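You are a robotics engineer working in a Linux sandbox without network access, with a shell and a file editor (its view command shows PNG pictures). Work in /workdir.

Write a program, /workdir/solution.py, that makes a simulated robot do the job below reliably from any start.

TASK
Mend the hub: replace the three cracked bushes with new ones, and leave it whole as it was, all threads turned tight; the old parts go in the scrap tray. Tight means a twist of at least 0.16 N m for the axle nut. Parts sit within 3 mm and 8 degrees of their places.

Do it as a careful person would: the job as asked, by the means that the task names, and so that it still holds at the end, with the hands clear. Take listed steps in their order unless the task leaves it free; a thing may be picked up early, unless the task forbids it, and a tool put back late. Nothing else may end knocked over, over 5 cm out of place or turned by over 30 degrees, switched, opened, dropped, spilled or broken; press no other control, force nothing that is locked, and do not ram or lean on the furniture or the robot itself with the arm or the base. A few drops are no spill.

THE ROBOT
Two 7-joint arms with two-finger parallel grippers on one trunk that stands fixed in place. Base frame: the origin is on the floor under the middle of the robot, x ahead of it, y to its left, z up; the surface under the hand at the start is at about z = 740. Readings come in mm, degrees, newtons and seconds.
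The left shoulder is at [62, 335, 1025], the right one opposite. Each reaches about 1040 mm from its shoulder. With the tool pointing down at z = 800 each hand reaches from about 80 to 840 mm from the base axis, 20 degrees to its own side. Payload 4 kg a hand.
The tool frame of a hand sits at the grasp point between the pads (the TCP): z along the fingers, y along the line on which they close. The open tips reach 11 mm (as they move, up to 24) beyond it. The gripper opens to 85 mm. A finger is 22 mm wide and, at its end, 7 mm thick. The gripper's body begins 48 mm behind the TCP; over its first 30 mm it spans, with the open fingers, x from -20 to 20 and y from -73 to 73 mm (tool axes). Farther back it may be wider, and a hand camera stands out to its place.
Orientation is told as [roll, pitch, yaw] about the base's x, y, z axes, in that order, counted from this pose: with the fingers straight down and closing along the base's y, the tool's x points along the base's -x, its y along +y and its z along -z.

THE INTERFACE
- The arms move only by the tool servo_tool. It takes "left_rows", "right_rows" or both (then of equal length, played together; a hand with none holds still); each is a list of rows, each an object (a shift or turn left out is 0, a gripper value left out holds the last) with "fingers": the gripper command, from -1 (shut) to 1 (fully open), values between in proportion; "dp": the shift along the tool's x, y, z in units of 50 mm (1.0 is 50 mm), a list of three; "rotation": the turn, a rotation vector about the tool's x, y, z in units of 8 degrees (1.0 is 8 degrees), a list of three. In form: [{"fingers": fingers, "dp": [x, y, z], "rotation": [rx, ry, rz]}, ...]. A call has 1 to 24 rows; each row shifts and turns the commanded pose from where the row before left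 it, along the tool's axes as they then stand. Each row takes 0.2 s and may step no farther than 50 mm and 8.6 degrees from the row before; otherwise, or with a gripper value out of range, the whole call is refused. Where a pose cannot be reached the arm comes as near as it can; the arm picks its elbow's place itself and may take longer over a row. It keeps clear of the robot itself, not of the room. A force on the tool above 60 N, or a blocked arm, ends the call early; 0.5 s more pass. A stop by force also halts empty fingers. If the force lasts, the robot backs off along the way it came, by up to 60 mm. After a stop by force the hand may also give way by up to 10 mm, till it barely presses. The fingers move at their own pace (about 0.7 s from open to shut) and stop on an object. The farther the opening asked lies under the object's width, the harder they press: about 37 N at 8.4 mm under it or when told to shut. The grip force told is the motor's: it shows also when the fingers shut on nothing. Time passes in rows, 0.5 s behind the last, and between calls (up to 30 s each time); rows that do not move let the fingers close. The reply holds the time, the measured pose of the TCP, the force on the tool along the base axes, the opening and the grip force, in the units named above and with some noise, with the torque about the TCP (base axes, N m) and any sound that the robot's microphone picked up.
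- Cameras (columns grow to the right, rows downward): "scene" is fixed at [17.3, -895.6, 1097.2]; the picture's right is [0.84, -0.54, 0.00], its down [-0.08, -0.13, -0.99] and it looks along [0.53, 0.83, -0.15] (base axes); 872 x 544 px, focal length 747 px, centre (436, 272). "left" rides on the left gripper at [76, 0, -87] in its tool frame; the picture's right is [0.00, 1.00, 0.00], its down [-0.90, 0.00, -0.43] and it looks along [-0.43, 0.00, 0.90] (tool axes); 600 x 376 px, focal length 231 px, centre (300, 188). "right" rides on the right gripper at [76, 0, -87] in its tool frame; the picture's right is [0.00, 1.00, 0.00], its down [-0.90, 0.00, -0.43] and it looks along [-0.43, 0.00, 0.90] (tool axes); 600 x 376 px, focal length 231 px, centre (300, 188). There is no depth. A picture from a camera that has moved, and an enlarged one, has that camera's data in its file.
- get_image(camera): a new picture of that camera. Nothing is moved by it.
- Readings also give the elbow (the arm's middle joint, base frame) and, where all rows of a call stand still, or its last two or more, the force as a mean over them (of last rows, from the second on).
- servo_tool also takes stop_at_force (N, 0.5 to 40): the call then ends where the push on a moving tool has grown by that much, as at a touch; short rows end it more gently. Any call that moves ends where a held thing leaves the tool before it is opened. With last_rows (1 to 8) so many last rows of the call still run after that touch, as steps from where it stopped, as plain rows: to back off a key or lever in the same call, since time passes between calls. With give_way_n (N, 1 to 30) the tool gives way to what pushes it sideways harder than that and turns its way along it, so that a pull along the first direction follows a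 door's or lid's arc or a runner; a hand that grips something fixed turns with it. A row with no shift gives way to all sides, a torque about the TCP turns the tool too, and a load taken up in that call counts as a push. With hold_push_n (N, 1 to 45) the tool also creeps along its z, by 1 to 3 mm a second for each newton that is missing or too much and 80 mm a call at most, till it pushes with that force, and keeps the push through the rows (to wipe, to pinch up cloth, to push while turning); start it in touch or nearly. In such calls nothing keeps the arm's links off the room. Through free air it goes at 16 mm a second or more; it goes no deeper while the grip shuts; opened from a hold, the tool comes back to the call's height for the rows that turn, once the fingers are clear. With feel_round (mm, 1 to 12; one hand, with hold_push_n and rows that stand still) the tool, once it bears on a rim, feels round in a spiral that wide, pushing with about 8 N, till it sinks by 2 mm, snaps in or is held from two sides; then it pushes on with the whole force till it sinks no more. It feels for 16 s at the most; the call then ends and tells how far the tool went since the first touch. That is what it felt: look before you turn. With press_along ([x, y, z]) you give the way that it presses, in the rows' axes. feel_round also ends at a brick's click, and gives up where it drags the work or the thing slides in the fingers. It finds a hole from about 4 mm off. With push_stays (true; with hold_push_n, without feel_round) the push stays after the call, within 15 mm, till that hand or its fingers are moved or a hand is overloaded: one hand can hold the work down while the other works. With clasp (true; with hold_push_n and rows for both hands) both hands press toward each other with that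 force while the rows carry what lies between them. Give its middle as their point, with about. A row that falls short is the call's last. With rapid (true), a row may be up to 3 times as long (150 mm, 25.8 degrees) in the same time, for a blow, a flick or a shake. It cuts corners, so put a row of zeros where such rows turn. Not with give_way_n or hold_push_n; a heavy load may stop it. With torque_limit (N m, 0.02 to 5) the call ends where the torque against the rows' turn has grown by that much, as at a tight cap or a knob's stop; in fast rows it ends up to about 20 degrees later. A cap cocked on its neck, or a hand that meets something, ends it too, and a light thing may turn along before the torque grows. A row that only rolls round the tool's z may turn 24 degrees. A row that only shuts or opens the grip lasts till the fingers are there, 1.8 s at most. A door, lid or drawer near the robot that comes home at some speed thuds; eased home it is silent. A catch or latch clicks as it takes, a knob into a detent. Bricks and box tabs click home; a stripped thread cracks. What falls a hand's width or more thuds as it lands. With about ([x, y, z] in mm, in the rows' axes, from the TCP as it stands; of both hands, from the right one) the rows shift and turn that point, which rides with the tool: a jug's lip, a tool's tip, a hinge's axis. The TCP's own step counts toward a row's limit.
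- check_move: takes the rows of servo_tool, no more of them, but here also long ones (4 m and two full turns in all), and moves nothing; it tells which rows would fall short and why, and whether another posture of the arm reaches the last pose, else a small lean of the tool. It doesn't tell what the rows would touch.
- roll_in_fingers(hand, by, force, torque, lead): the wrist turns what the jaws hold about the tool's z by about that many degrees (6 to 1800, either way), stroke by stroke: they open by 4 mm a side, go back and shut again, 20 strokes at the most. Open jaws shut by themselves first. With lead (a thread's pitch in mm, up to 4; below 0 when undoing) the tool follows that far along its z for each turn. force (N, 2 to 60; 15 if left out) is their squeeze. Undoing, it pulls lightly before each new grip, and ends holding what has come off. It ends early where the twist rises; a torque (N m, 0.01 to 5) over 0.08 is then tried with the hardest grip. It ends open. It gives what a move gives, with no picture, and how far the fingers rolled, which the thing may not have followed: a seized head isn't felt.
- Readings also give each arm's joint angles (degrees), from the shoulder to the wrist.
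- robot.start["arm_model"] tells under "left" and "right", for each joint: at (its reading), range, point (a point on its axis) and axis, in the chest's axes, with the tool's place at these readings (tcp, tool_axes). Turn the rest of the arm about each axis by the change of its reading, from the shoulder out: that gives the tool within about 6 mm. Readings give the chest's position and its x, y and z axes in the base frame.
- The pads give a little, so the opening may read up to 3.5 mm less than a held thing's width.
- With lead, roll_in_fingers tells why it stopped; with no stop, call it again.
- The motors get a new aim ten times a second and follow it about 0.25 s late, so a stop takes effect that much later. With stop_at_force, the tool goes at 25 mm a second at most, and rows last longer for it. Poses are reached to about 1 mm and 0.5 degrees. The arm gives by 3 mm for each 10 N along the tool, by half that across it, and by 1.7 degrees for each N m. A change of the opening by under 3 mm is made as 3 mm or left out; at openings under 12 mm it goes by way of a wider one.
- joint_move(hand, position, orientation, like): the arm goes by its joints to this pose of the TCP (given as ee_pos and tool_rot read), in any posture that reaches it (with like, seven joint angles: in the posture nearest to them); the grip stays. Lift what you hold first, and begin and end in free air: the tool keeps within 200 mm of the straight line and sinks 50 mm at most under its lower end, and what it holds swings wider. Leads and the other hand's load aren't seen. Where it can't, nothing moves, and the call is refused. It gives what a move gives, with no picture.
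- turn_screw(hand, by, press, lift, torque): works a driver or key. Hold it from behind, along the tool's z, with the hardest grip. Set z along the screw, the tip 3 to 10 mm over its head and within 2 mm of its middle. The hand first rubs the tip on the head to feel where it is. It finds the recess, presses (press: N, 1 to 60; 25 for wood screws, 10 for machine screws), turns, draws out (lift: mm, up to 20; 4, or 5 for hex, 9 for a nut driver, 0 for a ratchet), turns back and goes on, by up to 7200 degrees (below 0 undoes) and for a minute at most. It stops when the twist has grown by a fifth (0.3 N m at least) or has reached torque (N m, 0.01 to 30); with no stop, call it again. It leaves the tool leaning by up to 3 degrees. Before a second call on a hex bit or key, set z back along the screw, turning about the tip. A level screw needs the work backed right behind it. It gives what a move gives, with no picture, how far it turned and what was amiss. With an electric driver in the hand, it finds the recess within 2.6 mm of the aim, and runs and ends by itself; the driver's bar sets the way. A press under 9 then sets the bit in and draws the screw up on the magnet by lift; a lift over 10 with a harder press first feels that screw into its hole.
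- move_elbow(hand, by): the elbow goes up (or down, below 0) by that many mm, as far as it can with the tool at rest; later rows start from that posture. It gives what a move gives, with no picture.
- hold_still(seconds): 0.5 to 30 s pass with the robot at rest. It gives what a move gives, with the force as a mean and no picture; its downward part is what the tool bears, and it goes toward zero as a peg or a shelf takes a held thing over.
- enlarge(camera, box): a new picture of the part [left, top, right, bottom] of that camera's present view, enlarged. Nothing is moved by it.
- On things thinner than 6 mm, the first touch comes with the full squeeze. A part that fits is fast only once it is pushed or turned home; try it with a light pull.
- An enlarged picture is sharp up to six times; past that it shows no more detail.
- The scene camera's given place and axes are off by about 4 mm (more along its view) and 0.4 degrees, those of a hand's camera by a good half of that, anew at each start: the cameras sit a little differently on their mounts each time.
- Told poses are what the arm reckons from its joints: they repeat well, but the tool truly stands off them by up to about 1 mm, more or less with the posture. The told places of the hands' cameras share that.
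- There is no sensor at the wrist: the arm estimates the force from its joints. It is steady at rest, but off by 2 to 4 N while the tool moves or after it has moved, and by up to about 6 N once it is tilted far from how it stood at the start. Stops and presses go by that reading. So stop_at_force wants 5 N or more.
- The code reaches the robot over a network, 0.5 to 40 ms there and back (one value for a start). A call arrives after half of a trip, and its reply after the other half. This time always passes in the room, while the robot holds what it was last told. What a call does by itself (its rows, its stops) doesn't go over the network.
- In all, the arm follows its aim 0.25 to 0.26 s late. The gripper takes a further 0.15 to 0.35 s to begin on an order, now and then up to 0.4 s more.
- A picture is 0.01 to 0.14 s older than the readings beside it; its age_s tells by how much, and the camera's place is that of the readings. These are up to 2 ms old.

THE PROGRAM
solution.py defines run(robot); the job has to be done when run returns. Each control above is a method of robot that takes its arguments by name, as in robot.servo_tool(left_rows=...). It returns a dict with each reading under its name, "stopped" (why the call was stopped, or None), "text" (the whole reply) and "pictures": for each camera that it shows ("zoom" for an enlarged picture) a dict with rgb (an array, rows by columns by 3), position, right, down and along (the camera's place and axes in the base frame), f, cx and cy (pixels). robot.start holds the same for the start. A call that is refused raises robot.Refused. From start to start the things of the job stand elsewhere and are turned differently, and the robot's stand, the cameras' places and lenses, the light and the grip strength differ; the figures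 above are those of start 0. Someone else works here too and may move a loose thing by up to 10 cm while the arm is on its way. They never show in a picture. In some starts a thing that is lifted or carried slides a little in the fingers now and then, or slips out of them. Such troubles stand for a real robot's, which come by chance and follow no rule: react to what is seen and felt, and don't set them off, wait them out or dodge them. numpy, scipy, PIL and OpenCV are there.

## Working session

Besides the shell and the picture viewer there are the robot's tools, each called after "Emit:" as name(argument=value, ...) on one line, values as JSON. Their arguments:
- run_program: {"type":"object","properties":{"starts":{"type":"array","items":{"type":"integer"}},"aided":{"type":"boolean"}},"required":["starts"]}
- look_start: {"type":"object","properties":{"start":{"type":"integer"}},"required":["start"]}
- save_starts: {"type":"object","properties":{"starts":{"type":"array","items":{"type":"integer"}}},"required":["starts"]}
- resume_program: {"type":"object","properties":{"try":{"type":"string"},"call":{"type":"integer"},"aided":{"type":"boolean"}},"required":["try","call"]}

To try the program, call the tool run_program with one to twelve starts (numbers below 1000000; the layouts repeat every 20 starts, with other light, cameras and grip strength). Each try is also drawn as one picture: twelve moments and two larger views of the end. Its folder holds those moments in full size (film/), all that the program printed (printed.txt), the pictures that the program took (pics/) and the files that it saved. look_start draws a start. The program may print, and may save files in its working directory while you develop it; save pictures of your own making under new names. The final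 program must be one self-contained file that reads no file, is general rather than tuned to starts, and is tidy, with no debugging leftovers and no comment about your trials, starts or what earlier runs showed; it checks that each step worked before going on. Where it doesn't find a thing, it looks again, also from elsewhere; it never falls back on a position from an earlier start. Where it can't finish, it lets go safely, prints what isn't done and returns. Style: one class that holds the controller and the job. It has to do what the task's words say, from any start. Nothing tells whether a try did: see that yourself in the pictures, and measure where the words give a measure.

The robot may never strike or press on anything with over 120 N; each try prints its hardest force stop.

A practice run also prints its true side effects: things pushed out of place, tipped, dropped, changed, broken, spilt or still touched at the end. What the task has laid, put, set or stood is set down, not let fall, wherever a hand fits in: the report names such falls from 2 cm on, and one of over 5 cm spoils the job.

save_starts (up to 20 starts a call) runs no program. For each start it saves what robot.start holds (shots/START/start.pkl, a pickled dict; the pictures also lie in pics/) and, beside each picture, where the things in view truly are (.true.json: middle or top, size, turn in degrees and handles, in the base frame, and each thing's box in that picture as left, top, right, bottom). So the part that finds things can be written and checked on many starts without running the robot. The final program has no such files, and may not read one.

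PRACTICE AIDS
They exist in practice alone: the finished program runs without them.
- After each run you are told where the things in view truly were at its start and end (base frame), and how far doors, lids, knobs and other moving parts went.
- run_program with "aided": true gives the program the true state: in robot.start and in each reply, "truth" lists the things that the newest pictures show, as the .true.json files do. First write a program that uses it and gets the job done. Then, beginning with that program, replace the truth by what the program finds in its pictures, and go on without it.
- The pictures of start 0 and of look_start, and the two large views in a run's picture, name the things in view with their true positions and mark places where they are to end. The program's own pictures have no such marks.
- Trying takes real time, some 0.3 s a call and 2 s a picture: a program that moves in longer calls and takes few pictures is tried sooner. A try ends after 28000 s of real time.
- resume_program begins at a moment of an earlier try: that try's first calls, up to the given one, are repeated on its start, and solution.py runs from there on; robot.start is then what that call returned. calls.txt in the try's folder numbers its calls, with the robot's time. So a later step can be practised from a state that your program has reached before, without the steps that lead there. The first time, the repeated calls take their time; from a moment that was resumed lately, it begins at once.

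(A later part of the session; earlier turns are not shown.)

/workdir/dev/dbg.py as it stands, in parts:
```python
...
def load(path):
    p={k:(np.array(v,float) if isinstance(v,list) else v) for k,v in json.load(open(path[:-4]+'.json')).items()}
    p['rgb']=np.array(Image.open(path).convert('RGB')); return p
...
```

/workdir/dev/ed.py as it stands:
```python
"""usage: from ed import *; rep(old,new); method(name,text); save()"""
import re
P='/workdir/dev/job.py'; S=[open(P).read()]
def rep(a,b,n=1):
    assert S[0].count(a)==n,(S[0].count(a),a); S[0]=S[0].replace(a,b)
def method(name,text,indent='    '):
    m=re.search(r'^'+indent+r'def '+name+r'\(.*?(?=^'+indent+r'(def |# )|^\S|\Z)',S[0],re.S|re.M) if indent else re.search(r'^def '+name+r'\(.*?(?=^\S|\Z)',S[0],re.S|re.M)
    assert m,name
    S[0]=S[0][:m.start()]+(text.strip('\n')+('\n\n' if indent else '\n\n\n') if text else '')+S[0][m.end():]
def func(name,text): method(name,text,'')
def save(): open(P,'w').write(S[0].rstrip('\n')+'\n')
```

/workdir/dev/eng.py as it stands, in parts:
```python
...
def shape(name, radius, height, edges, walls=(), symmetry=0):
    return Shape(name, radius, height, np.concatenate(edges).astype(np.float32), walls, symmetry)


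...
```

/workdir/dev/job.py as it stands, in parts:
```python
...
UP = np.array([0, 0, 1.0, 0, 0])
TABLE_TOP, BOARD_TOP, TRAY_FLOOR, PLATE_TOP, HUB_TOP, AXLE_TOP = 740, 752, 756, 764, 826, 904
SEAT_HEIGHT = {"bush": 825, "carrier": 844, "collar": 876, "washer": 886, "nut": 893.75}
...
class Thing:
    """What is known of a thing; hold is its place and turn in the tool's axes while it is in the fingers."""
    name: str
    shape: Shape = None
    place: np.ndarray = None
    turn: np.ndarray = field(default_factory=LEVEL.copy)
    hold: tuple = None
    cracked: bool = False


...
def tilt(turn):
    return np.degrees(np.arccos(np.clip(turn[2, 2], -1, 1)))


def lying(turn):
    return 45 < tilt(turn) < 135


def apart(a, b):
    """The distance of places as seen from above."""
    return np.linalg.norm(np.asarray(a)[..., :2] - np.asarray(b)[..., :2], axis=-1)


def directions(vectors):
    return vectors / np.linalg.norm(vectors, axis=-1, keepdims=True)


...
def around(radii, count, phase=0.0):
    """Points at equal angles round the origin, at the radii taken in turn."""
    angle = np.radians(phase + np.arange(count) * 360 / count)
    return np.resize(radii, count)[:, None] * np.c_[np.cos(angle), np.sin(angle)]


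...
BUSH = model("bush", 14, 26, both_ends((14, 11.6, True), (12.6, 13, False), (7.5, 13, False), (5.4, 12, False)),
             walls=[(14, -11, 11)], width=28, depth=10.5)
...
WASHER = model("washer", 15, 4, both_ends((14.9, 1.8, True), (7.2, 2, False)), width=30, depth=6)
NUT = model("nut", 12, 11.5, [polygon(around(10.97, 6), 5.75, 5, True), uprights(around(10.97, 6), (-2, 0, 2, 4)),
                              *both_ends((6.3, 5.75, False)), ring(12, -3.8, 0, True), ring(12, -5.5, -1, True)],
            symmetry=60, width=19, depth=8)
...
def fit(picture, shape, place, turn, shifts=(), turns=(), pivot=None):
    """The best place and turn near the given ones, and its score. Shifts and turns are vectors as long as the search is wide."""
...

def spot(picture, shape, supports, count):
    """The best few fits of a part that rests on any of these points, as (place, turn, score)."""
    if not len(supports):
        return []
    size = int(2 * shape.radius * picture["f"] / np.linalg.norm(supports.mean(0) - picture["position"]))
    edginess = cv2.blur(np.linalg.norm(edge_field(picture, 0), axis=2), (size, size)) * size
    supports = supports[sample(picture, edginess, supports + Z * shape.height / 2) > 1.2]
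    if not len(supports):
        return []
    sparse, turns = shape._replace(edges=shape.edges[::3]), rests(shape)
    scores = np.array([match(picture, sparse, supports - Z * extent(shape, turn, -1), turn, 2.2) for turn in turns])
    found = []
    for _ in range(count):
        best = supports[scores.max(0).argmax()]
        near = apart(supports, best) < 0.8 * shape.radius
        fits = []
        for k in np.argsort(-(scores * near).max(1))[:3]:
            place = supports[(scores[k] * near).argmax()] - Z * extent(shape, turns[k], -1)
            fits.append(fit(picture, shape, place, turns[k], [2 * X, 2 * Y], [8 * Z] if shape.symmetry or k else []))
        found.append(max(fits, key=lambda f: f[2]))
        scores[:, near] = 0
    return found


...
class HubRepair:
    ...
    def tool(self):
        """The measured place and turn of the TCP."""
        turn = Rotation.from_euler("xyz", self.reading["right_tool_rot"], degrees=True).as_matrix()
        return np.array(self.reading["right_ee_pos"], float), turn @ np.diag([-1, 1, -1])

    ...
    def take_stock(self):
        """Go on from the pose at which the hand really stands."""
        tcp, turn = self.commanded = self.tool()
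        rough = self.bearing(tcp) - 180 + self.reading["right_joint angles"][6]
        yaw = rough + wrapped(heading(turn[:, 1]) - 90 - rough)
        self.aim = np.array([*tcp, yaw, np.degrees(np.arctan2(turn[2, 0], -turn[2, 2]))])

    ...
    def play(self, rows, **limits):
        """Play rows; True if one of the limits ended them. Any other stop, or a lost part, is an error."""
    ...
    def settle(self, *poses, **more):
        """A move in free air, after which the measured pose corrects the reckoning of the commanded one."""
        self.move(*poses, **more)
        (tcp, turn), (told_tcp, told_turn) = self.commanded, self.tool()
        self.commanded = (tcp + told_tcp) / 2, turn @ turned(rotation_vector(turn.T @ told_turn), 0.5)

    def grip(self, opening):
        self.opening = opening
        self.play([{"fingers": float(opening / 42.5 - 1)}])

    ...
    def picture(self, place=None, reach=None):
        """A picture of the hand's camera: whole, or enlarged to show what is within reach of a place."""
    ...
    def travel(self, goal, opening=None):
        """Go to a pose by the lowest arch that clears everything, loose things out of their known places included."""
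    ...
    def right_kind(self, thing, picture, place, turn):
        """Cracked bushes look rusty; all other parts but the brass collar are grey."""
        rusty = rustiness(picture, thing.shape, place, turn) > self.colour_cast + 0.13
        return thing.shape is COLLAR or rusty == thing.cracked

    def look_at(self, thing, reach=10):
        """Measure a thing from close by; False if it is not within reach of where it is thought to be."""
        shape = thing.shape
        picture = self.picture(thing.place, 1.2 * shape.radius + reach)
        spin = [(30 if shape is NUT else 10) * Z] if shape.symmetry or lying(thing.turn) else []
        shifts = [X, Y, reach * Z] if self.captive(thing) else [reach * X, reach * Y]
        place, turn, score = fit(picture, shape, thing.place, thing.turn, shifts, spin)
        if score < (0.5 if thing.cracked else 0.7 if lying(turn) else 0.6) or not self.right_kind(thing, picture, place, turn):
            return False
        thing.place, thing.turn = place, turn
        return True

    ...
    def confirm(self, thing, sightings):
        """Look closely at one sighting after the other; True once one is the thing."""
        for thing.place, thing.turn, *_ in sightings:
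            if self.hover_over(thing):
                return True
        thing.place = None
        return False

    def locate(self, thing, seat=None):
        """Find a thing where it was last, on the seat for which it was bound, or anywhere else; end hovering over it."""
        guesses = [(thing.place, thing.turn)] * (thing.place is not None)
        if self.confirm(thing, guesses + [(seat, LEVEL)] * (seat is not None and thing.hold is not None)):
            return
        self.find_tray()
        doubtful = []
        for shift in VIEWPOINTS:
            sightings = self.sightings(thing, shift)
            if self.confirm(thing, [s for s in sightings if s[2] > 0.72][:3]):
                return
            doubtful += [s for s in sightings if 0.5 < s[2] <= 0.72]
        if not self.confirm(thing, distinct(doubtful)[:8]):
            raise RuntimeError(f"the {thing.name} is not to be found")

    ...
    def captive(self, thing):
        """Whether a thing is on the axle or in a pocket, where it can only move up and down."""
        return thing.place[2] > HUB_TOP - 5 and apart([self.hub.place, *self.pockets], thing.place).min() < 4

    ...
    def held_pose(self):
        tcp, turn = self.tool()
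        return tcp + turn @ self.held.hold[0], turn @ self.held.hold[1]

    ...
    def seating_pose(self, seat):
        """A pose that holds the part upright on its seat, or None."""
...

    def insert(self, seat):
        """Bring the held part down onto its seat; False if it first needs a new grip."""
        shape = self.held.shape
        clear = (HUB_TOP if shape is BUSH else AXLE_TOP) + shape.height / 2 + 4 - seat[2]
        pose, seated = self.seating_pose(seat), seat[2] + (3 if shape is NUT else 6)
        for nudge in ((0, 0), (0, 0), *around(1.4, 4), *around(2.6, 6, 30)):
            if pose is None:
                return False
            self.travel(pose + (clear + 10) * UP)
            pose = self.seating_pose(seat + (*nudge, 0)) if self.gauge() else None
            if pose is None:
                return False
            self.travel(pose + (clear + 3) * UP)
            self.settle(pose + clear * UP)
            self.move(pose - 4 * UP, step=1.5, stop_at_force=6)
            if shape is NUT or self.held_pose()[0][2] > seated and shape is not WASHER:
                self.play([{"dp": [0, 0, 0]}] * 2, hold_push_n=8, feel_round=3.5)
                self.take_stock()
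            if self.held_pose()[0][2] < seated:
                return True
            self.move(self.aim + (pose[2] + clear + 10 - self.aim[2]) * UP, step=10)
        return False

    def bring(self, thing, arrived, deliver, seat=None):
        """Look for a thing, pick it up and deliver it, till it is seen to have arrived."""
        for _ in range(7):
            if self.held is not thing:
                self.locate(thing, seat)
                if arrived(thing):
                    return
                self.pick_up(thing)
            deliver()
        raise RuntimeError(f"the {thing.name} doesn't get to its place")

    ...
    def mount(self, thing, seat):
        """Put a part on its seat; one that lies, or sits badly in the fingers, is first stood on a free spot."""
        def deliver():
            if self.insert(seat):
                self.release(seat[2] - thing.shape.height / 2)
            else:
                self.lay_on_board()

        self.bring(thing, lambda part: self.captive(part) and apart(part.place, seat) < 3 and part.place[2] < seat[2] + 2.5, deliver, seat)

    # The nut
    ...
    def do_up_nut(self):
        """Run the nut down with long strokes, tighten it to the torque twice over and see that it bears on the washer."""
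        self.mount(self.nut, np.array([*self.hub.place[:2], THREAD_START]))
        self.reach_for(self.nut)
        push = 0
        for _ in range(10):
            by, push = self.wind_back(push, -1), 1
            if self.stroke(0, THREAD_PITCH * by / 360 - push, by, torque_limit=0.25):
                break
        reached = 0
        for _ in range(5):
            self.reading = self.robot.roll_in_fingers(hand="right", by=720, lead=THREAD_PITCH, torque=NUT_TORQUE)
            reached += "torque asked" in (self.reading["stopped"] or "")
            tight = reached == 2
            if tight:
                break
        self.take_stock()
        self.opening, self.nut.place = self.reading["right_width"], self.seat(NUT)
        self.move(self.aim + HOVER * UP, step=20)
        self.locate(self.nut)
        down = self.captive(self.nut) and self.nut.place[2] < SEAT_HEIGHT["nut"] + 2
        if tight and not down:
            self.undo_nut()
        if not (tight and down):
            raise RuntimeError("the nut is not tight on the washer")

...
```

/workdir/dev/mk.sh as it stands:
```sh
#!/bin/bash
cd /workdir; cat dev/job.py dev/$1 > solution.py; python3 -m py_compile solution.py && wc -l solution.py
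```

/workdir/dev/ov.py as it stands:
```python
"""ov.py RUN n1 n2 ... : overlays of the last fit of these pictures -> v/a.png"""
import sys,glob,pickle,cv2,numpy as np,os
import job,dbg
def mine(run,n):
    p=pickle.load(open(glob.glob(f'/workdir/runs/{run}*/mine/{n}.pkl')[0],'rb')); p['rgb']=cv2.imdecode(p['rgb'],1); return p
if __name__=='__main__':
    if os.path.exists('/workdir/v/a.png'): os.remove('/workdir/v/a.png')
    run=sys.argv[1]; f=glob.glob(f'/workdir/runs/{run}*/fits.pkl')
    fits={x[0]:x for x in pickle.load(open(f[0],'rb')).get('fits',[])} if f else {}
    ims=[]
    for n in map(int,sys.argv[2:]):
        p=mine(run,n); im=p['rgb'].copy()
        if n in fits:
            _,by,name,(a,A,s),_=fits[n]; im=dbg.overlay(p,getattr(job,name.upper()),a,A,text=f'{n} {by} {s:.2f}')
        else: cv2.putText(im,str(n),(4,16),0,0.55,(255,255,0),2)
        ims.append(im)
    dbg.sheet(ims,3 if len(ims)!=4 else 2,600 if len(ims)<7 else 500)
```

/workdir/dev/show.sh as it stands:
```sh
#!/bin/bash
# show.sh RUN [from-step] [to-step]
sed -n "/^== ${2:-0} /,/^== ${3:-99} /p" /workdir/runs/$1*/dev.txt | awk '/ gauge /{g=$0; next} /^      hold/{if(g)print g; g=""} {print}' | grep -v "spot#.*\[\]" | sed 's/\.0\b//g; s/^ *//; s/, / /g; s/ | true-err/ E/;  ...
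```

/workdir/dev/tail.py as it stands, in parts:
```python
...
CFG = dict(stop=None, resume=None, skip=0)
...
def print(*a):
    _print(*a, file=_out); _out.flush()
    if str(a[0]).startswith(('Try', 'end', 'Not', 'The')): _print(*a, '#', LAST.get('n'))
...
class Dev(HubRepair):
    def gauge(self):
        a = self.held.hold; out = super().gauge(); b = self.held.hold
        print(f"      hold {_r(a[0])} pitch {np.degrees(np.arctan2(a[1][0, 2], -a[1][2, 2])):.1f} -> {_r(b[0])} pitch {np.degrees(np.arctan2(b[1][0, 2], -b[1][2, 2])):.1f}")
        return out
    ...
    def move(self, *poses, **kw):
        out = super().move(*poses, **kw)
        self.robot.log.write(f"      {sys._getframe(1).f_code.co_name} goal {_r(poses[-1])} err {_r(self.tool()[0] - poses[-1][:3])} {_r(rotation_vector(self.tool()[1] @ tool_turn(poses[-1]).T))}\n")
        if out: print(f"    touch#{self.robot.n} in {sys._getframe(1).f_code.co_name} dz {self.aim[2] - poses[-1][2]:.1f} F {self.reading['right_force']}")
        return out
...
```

View /workdir/v/a.png

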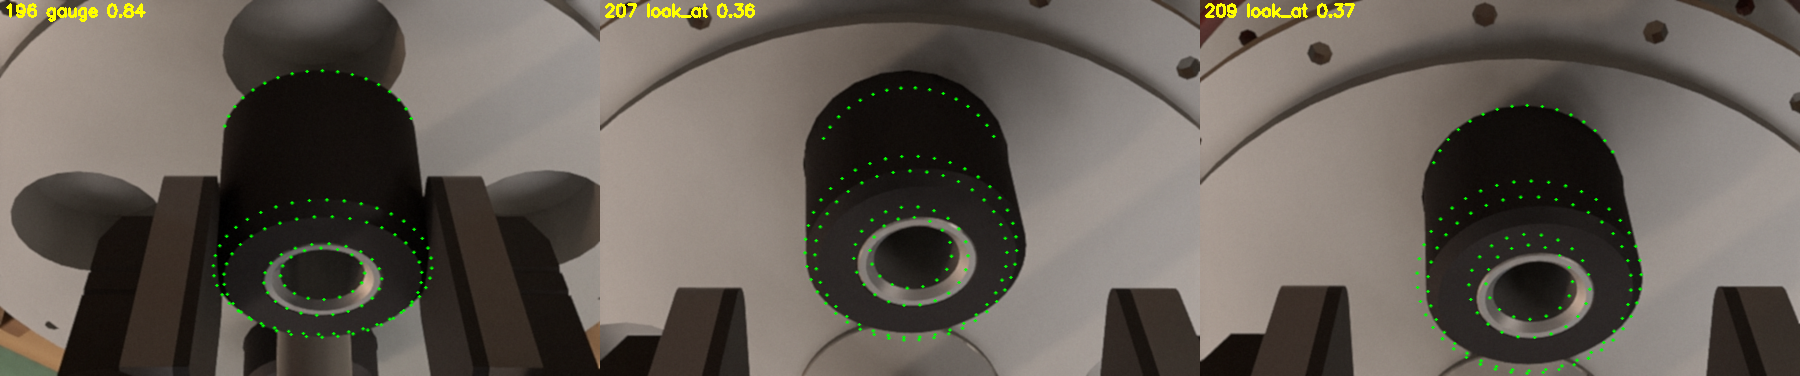

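```bash
cd /workdir/dev; ./show.sh 029_start79 17 18 170 | head -40;  sed -n '/^364 /,/^369 /p' ../runs/029_start79/trace.txt | cut -c1-260; grep -hE "^[0-9]+ roll_in" ../runs/029_start6[3468]/trace.txt | sed 's/\[(.*)\] t/t/' | cut -c1-200
```

```text
== 17 tighten the nut call 347 t 472.2 real 427
fit#350 look_at nut [311.6 -51.5 757.8] d [7 -5.1 0] yaw 35.8 tilt 0 score 0.11 E [-16.4 15.5 -0.2]
fit#353 look_at nut [446.3 -104.5 913.3] d [-6.1 -10 9.3] yaw -13 tilt 0 score 0.32 E [118.3 -37.5 155.3]
fit#355 find_tray tray [331.1 101.6 767] d [-7.4 -9.3 0] yaw -90.2 tilt 0 score 0.84 E [-1.9 1.6 0]
spot#356 nut [([354 -275 765] 83 0.33 0.28)]
spot#357 nut [([493 -228 765] 83 0.35 0.29) ([518 -274 765] 83 0.31 0.3) ([504 -254 765] 83 0.31 0.3) ([467 -290 765] 83 0.4 0.3) ([467 -283 765] 83 0.34 0.3)]
spot#358 nut [([326 -66 758] 0 0.85 0.03) ([336 -92 765] 83 0.57 0.27) ([341 -95 765] 83 0.51 0.27) ([426 24 765] 83 0.47 0.29) ([423 -111 860] 83 0.44 0.04) ([317 -123 7
spot#359 nut [([458 -62 860] 83 0.45 0.05) ([437 13 765] 83 0.49 0.31) ([437 13 765] 83 0.49 0.31) ([502 -9 765] 83 0.46 0.26) ([506 -170 777] 83 0.48 0.31) ([445 -34 860
spot#360 nut [([373 65 769] 83 0.55 0.57) ([373 77 769] 83 0.54 0.57) ([387 77 765] 83 0.48 0.33) ([373 119 769] 83 0.46 0.57) ([331 44 769] 83 0.41 0.61) ([350 45 769] 8
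spot#361 nut [([459 61 765] 83 0.38 0.31) ([511 115 765] 83 0.35 0.32) ([527 126 765] 83 0.32 0.31) ([526 55 765] 83 0.39 0.28) ([537 82 765] 83 0.33 0.26) ([509 36 765] 
fit#363 look_at nut [327 -66.7 757.8] d [0.7 -0.6 0] yaw 11 tilt 0 score 0.91 E [-1 0.3 -0.2]
Trying to tighten the nut: the nut left the fingers
fit#370 look_at nut [320.5 -64.4 757.8] d [-6.5 2.3 0] yaw 9 tilt 0 score 0.94 E [-0.5 0.6 -0.2]
fit#381 gauge nut [451.7 -94.3 923.6] d [0 0 0] yaw 9 tilt 0.5 score 1.02 E [-0.3 0.7 -0.4]
hold [-0.1 0 22.1] pitch 0.1 -> [0.3 0.3 22.4] pitch 0.6
touch#384 in insert dz 3.9 F [-0.3 -1.4 1.4]
fit#389 look_at nut [452.2 -94 903.9] d [-0.4 -0.2 -0.1] yaw 8.4 tilt 0 score 0.92 E [-0.8 1 -0.1]
fit#405 look_at nut [452.3 -94.2 893.7] d [-0 0.3 -0.1] yaw -21.4 tilt 0 score 0.94 E [-0.7 0.8 -0.3]
== 18 see cracked bush 1 in the tray call 405 t 709.9 real 673
364 servo_tool 1 [] t 489.6 p [323.3, -61.3, 816.5] r [0.2, 15.9, 131.1] F [-0.9, -1.9, -0.1] w 31.2 J [53, 33, -7, 115, 29, 41, -132]  
      settle goal [322.9, -61.9, 816.7, -229.0, 16.0] err [0.4, 0.6, -0.2] [-0.1, 0.2, 0.1]
365 servo_tool 6 [('stop_at_force', 8)] t 491.4 p [323.1, -61.9, 787.7] r [-0.1, 16.1, 131.0] F [-0.7, 0.5, 1.2] w 31.2 J [55, 36, -5, 117, 32, 36, -135]  
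      reach_for goal [322.9, -61.9, 787.7, -229.0, 16.0] err [0.2, 0.0, 0.0] [-0.0, -0.1, 0.1]
366 servo_tool 3 [('stop_at_force', 6)] t 492.5 p [323.1, -61.7, 782.6] r [-0.2, 16.0, 131.0] F [0.1, -1.3, 1.7] w 31.2 J [55, 37, -4, 117, 32, 35, -135]  
      reach_for goal [322.9, -61.9, 781.7, -229.0, 16.0] err [0.2, 0.2, 0.9] [0.1, -0.1, 0.1]
367 servo_tool 1 [] t 493.6 p [323.1, -61.6, 782.6] r [-0.2, 16.0, 131.0] F [0.2, -1.2, 1.7] w 18.9 J [55, 37, -4, 117, 32, 35, -135]  
368 servo_tool 2 [] t 494.6 p [322.7, -62.0, 817.7] r [-0.3, 16.0, 130.9] F [-1.5, -1.7, 1.2] w 0.0 J [53, 32, -6, 116, 29, 41, -132] stopped in row 2 (right hand): the held thing left the tool; the commanded pose is now the measured one 
369 servo_tool 1 [] t 495.9 p [322.7, -62.0, 816.4] r [-0.2, 16.0, 130.9] F [-1.2, -0.3, 1.3] w 30.7 J [54, 32, -6, 116, 29, 41, -132]  
333 roll_in_fingers 0 t 577.4 p [453.8, -95.3, 914.2] r [-0.2, -0.2, -77.0] F [1.0, -1.4, -0.7] w 29.1 J [6, 34, -39, 94, 24, 61, 51] the twist at the wrist rose to the torque asked for 
334 roll_in_fingers 0 t 588.5 p [453.6, -94.8, 914.3] r [0.0, -0.3, -78.4] F [2.0, -0.4, -0.9] w 29.1 J [6, 34, -39, 94, 24, 60, 50] the twist at the wrist rose to the torque asked for 
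343 roll_in_fingers 0 t 556.8 p [553.4, -94.4, 918.2] r [-0.1, -0.8, 46.0] F [0.8, 1.3, 0.6] w 29.3 J [48, 42, 41, 78, -28, 70, -138]  
344 roll_in_fingers 0 t 614.1 p [553.2, -94.0, 915.1] r [-0.8, -0.5, 46.4] F [-0.5, 0.5, -0.5] w 29.3 J [45, 41, 35, 78, -24, 68, -141]  
345 roll_in_fingers 0 t 639.3 p [553.0, -93.8, 914.6] r [-0.4, 0.9, 146.5] F [0.2, 1.2, -0.4] w 29.3 J [31, 38, 10, 78, -6, 64, -55] the twist at the wrist rose to the torque asked for 
346 roll_in_fingers 0 t 650.9 p [552.3, -93.4, 914.6] r [-0.3, 0.9, 140.9] F [-0.2, 1.5, -0.4] w 29.3 J [32, 38, 11, 78, -7, 65, -60] the twist at the wrist rose to the torque asked for 
352 roll_in_fingers 0 t 581.5 p [453.3, 5.1, 913.9] r [-0.3, 0.6, -67.7] F [1.6, -2.0, -0.4] w 29.1 J [21, 39, -33, 82, 21, 65, 55] the twist at the wrist rose to the torque asked for 
353 roll_in_fingers 0 t 593.0 p [453.1, 5.5, 914.2] r [0.0, 0.5, -70.8] F [-0.3, -1.8, -0.4] w 29.1 J [22, 39, -32, 83, 21, 64, 52] the twist at the wrist rose to the torque asked for 
324 roll_in_fingers 0 t 565.3 p [502.4, -44.6, 921.5] r [-0.2, 0.9, 126.3] F [-0.5, -1.6, -0.1] w 29.1 J [45, 36, 20, 81, -12, 65, -77]  
325 roll_in_fingers 0 t 623.1 p [502.7, -45.2, 918.6] r [-0.2, 1.5, 125.9] F [1.1, 0.0, -0.6] w 29.1 J [43, 36, 16, 82, -8, 64, -80]  
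326 roll_in_fingers 0 t 675.1 p [502.2, -45.1, 916.0] r [0.8, 0.2, -151.6] F [-1.6, 0.3, -0.5] w 29.1 J [29, 36, -7, 81, 6, 63, -9] the twist at the wrist rose to the torque asked for 
327 roll_in_fingers 0 t 686.9 p [502.1, -45.0, 916.0] r [0.9, 0.1, -152.8] F [-0.6, -1.0, 0.6] w 29.1 J [29, 36, -7, 81, 5, 64, -10] the twist at the wrist rose to the torque asked for 
```

```bash
cd /workdir/dev; cat > /tmp/e6.py <<'EOF'
import sys; sys.path.insert(0,'/workdir/dev')
from ed import *
rep('''    """What is known of a thing; hold is its place and turn in the tool's axes while it is in the fingers."""''',
'''    """What is known of a thing. Hold is its place and turn in the tool's axes, seat where it was last being put."""''')
rep('''    hold: tuple = None
''','''    hold: tuple = None
    seat: np.ndarray = None
''')
rep('''def spot(picture''','''def fit_cocked(picture, shape, place, turn):
    """The fit of a part that may be stuck askew above its seat."""
    place = place + 8 * Z
    top = place + Z * shape.height / 2
    ray = directions(top - picture["position"])
    across = directions(np.cross(ray, Z))
    found = fit(picture, shape, place, turn, [5 * across, 8 * np.cross(ray, across)], [12 * X, 12 * Y], top)
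    return fit(picture, shape, *found[:2], [across, np.cross(ray, across), 9 * ray], [5 * X, 5 * Y], found[0] + found[1] @ (top - place))


def spot(picture''')
save()
EOF
python3 /tmp/e6.py; cat > t9.py <<'EOF'
import ov,job,pickle,glob,time,numpy as np
from job import *
def r(v): return np.round(v,1).tolist()
for run,n,name,seat in (('029_start75',207,'bush',(631.8,-117.1,825)),('029_start75',209,'bush',(631.8,-117.1,825)),('029_start75',219,'bush',(631.8,-117.1,825)),('028_start41',245,'carrier',(452.3,-144.8,844)),('029_start79',353,'nut',(452.4,-94.5,904)),('029_start79',353,'washer',(452.4,-94.5,886)),('029_start79',353,'collar',(452.4,-94.5,876)),('029_start79',389,'nut',(452.4,-94.5,894))):
    p=ov.mine(run,n); p.pop('fields',None); t=time.time()
    a,A,s=fit_cocked(p,getattr(job,name.upper()),np.array(seat,float),LEVEL)
    print(run,n,name,r(a),round(tilt(A)),round(s,2),round(time.time()-t,1))
# false fits: what lies beneath in the pictures of the part below
for d in sorted(glob.glob('/workdir/runs/029_start6*/fits.pkl')):
    run=d.split('/')[3]; out=[]
    for n,by,name,(a,A,s),_ in pickle.load(open(d,'rb'))['fits']:
        above={'carrier':'collar','collar':'washer','washer':'nut'}.get(name)
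        if by=='look_at' and above and a[2]>830 and s>0.6 and n>200:
            p=ov.mine(run,n); p.pop('fields',None); sh=getattr(job,above.upper())
            out.append((above,round(fit_cocked(p,sh,np.array([*a[:2],904 if above=='nut' else SEAT_HEIGHT[above]]),LEVEL)[2],2)))
    print(run,out)
EOF
python3 t9.py
```

```text
029_start75 207 bush [629.6, -120.9, 828.6] 11 0.79 0.3
029_start75 209 bush [629.0, -121.0, 828.0] 11 0.79 0.2
029_start75 219 bush [629.1, -120.1, 828.7] 11 0.84 0.2
028_start41 245 carrier [451.9, -141.6, 823.4] 8 0.31 0.3
029_start79 353 nut [446.4, -103.6, 912.2] 14 0.46 0.2
029_start79 353 washer [452.1, -94.0, 886.3] 1 0.89 0.1
029_start79 353 collar [459.0, -89.1, 873.4] 24 0.37 0.2
029_start79 389 nut [452.5, -94.5, 903.1] 1 0.63 0.2
029_start63 [('collar', np.float64(0.23)), ('washer', np.float64(0.23)), ('nut', np.float64(0.41))]
029_start64 [('collar', np.float64(0.51)), ('washer', np.float64(0.27)), ('nut', np.float64(0.39))]
029_start66 [('collar', np.float64(0.42)), ('washer', np.float64(0.29)), ('nut', np.float64(0.43))]
029_start68 [('collar', np.float64(0.26)), ('washer', np.float64(0.29)), ('nut', np.float64(0.44))]
```

```bash
cd /workdir/dev; cat > /tmp/e7.py <<'EOF'
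import sys; sys.path.insert(0,'/workdir/dev')
from ed import *
func('fit_cocked','''def fit_cocked(picture, shape, seat, turn):
    """Like fit, for a part that may be stuck askew above its seat; the place is where it crosses the seat's axis."""
    top = seat + Z * (8 + shape.height / 2)
    ray = directions(top - picture["position"])
    across = directions(np.cross(ray, Z))
    upward = np.cross(ray, across)
    place, askew, _ = fit(picture, shape, seat + 8 * Z, turn, [5 * across, 8 * upward], [12 * X, 12 * Y], top)
    place, _, score = fit(picture, shape, place, askew, [across, upward, 9 * ray], [5 * X, 5 * Y], place + askew[:, 2] * shape.height / 2)
    return place + ray * ((seat - place)[:2] @ ray[:2]) / (ray[:2] @ ray[:2]), turn, score
''')
rep('''        if score < (0.5 if thing.cracked else 0.7 if lying(turn) else 0.6) or not self.right_kind(thing, picture, place, turn):
''','''        enough = 0.5 if thing.cracked else 0.7 if lying(turn) else 0.6
        if score < enough and self.captive(thing):
            (place, turn, score), enough = fit_cocked(picture, shape, thing.place, thing.turn), 0.62
        if score < enough or not self.right_kind(thing, picture, place, turn):
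''')
rep('''    def locate(self, thing, seat=None):
        """Find a thing where it was last, on the seat for which it was bound, or anywhere else; end hovering over it."""
        guesses = [(thing.place, thing.turn)] * (thing.place is not None)
        if self.confirm(thing, guesses + [(seat, LEVEL)] * (seat is not None and thing.hold is not None)):
            return
''','''    def locate(self, thing):
        """Find a thing on the seat for which it was bound, where it was last, or anywhere else; end hovering over it."""
        guesses = [(thing.seat, LEVEL), (thing.place, thing.turn)]
        if thing.place is not None and self.captive(thing):
            guesses.reverse()
        if self.confirm(thing, [guess for guess in guesses if guess[0] is not None]):
            return
''')
rep("apart([self.hub.place, *self.pockets], thing.place).min() < 4","apart([self.hub.place, *self.pockets], thing.place).min() < 7")
method('insert','''    def insert(self, seat):
        """Bring the held part down onto its seat; False if it first needs a new grip."""
        shape = self.held.shape
        clear = (HUB_TOP if shape is BUSH else AXLE_TOP) + shape.height / 2 + 4 - seat[2]
        pose = self.seating_pose(seat)
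        for nudge in ((0, 0), (0, 0), *around(1.4, 4), *around(2.6, 3, 30)):
            if pose is None:
                return False
            self.held.seat = seat
            self.travel(pose + (clear + 10) * UP)
            pose = self.seating_pose(seat + (*nudge, 0)) if self.gauge() else None
            if pose is None:
                return False
            self.travel(pose + (clear + 3) * UP)
            self.settle(pose + clear * UP)
            self.move(pose - 4 * UP, step=1.5, stop_at_force=6)
            if shape is NUT or self.held_pose()[0][2] > seat[2] + 3.5 and shape is not WASHER:
                self.play([{"dp": [0, 0, 0]}] * 2, hold_push_n=8, feel_round=3.5, press_along=(-self.tool()[1][2]).tolist())
                self.take_stock()
            if self.held_pose()[0][2] < seat[2] + 3.5:
                return True
            self.move(self.aim + (pose[2] + clear + 10 - self.aim[2]) * UP, step=10)
        return False
''')
rep("def bring(self, thing, arrived, deliver, seat=None):","def bring(self, thing, arrived, deliver):")
rep("self.locate(thing, seat)","self.locate(thing)")
rep('''        self.bring(thing, lambda part: self.captive(part) and apart(part.place, seat) < 3 and part.place[2] < seat[2] + 2.5, deliver, seat)
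''','''        self.bring(thing, lambda part: apart(part.place, seat) < 7 and self.captive(part) and part.place[2] < seat[2] + 2.5, deliver)
''')
save()
EOF
python3 /tmp/e7.py; python3 t9.py | head -8; ./mk.sh tail.py; echo "CFG.update(resume='/workdir/runs/029_start75/state11.pkl', stop=14)" > cfg.py; cat >> tail.py <<'EOF'
EOF
grep "^== 11" ../runs/029_start75/dev.txt
```

```text
029_start75 207 bush [632.5, -117.7, 836.2] 0 0.79 0.3
029_start75 209 bush [632.2, -117.4, 836.0] 0 0.79 0.2
029_start75 219 bush [632.4, -118.2, 836.0] 0 0.84 0.2
028_start41 245 carrier [451.9, -144.8, 828.5] 0 0.31 0.3
029_start79 353 nut [452.0, -94.2, 893.2] 0 0.46 0.2
029_start79 353 washer [452.0, -94.2, 886.9] 0 0.89 0.1
029_start79 353 collar [454.9, -96.0, 890.2] 0 0.37 0.2
029_start79 389 nut [452.4, -94.5, 903.2] 0 0.63 0.2
1199 solution.py
== 11 fit new bush 1 call 173 t 275.4 real 257
```

Emit:
resume_program(try="029_start75", call=173, aided=true)

```text
start 75: the program ran to its end; ended at 420 s after 107 calls; force stops 0; side effects: none; picture: runs/030_start75/film.png
truly, at the start (base frame, mm): damper bush middle [692.0, 162.0, 754.0], turned 0.0 degrees; damper bush middle [721.0, -178.0, 765.0], turned -160.0 degrees; damper bush middle [633.0, 151.0, 753.0], turned 74.0 degrees; sprocket carrier middle [603.0, -145.0, 844.0], turned -90.0 degrees; axle collar middle [603.0, -145.0, 876.0], turned -90.0 degrees; thick washer middle [603.0, -145.0, 886.0], turned -90.0 degrees; axle nut middle [603.0, -145.0, 894.0], turned -90.0 degrees; scrap top [507.0, 32.0, 756.0], turned -38.0 degrees; scrap tray middle [507.0, 32.0, 767.0], turned -38.0 degrees; rear hub middle [603.0, -145.0, 828.0], turned -90.0 degrees
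truly, at the end (base frame, mm): damper bush middle [574.0, -117.0, 825.0], turned -26.0 degrees; damper bush middle [632.0, -174.0, 825.0], turned -159.0 degrees; damper bush middle [632.0, -116.0, 825.0], turned -138.0 degrees; damper bush middle [574.0, -175.0, 825.0], turned -90.0 degrees; sprocket carrier middle [645.0, -348.0, 776.0], turned -90.0 degrees; axle collar middle [504.0, -286.0, 760.0], turned -90.0 degrees; thick washer middle [448.0, -318.0, 754.0], turned -105.0 degrees; axle nut middle [456.0, -261.0, 758.0], turned 134.0 degrees; cracked bush middle [509.0, 31.0, 769.0], turned -90.0 degrees; cracked bush middle [478.0, 53.0, 769.0], turned -180.0 degrees; cracked bush middle [536.0, 9.0, 769.0], turned -75.0 degrees; scrap top [507.0, 32.0, 756.0], turned -38.0 degrees; rear hub middle [603.0, -146.0, 828.0], turned -90.0 degrees; rear hub board middle [578.0, -145.0, 750.0], turned -90.0 degrees; rear hub leaflet middle [872.0, -60.0, 873.0], turned -93.0 degrees; scrap tray middle [507.0, 32.0, 767.0], turned -38.0 degrees
end call 280 t 420.1 real 123 # 280
```

```bash
cd /workdir/dev; cat > cfg.py <<'EOF'
def _patch(job):
    job.reading = job.robot.start; job.robot.n = 204; job.take_stock(); job.opening = 40
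    b = job.spares[0]; b.place = np.array([629.8, -122, 825]); b.seat = [p for p, f in zip(job.pockets, job.fitted) if f.cracked][0]
CFG.update(resume='/workdir/runs/029_start75/state11.pkl', stop=12, patch=_patch)
EOF
```

```text
(no output)
```

Emit:
resume_program(try="029_start75", call=204, aided=true)

```text
start 75: the program ran to its end; ended at 351 s after 21 calls; force stops 0; side effects: none; picture: runs/031_start75/film.png
truly, at the start (base frame, mm): damper bush middle [692.0, 162.0, 754.0], turned 0.0 degrees; damper bush middle [721.0, -178.0, 765.0], turned -160.0 degrees; damper bush middle [633.0, 151.0, 753.0], turned 74.0 degrees; sprocket carrier middle [603.0, -145.0, 844.0], turned -90.0 degrees; axle collar middle [603.0, -145.0, 876.0], turned -90.0 degrees; thick washer middle [603.0, -145.0, 886.0], turned -90.0 degrees; axle nut middle [603.0, -145.0, 894.0], turned -90.0 degrees; scrap top [507.0, 32.0, 756.0], turned -38.0 degrees; scrap tray middle [507.0, 32.0, 767.0], turned -38.0 degrees; rear hub middle [603.0, -145.0, 828.0], turned -90.0 degrees
truly, at the end (base frame, mm): damper bush middle [692.0, 162.0, 754.0], turned 0.0 degrees; damper bush middle [721.0, -179.0, 765.0], turned -160.0 degrees; damper bush middle [632.0, -117.0, 825.0], turned -138.0 degrees; damper bush middle [574.0, -175.0, 825.0], turned -90.0 degrees; sprocket carrier middle [645.0, -348.0, 776.0], turned -90.0 degrees; axle collar middle [504.0, -286.0, 760.0], turned -90.0 degrees; axle nut middle [456.0, -261.0, 758.0], turned 134.0 degrees; cracked bush middle [509.0, 31.0, 769.0], turned -90.0 degrees; cracked bush middle [478.0, 53.0, 769.0], turned -180.0 degrees; cracked bush middle [536.0, 9.0, 769.0], turned -75.0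 degrees; scrap top [507.0, 32.0, 756.0], turned -38.0 degrees; rear hub middle [603.0, -146.0, 828.0], turned -90.0 degrees; rear hub board middle [578.0, -145.0, 750.0], turned -90.0 degrees; scrap tray middle [507.0, 32.0, 767.0], turned -38.0 degrees; rear hub leaflet middle [872.0, -60.0, 873.0], turned -93.0 degrees
end call 225 t 350.7 real 23 # 225
```

```bash
cd /workdir/dev; ./show.sh 031_start75 11 12 150
```

```text
== 11 fit new bush 1 call 204 t 323.7 real 0
fit#207 look_at bush [629.6 -121.5 830.2] d [-0.2 0.5 5.2] yaw 0 tilt 0 score 0.41 E [-1.4 -3.5 -1.8]
fit#207 fit_cocked bush [631.5 -118.4 832.9] d [1.7 3.6 -0.1] yaw 0.7 tilt 14.1 score 0.77 E [0.5 -0.4 0.9]
fit#207 fit_cocked bush [629.3 -120.8 828.4] d [-2.2 -2.4 -4.5] yaw 0.3 tilt 11 score 0.77 E [-1.7 -2.8 -3.6]
fit#214 gauge bush [634 -116 855.8] d [0 0 0] yaw 0.5 tilt 12.1 score 0.72 E [-1 -2 -2.2]
hold [0.3 0 26.2] pitch -0.1 -> [2.3 0.8 23.3] pitch -12.2
touch#219 in insert dz 15.9 F [-0.8 1.3 1.5]
fit#225 look_at bush [631.4 -118.1 823.5] d [0.5 1.1 -1.5] yaw 0.3 tilt 0 score 0.84 E [-0.6 -1.1 -1.5]
end call 225 t 350.7 real 23
```

```bash
cd /workdir/dev; python3 - <<'EOF'
from ed import *
rep('''        for _ in range(7):
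            if self.held is not thing:''','''        for _ in range(5):
            if self.held is not thing:''')
save()
EOF
: > cfg.py; ./mk.sh tail.py; cp job.py job_0305.py
```

```text
1199 solution.py
```

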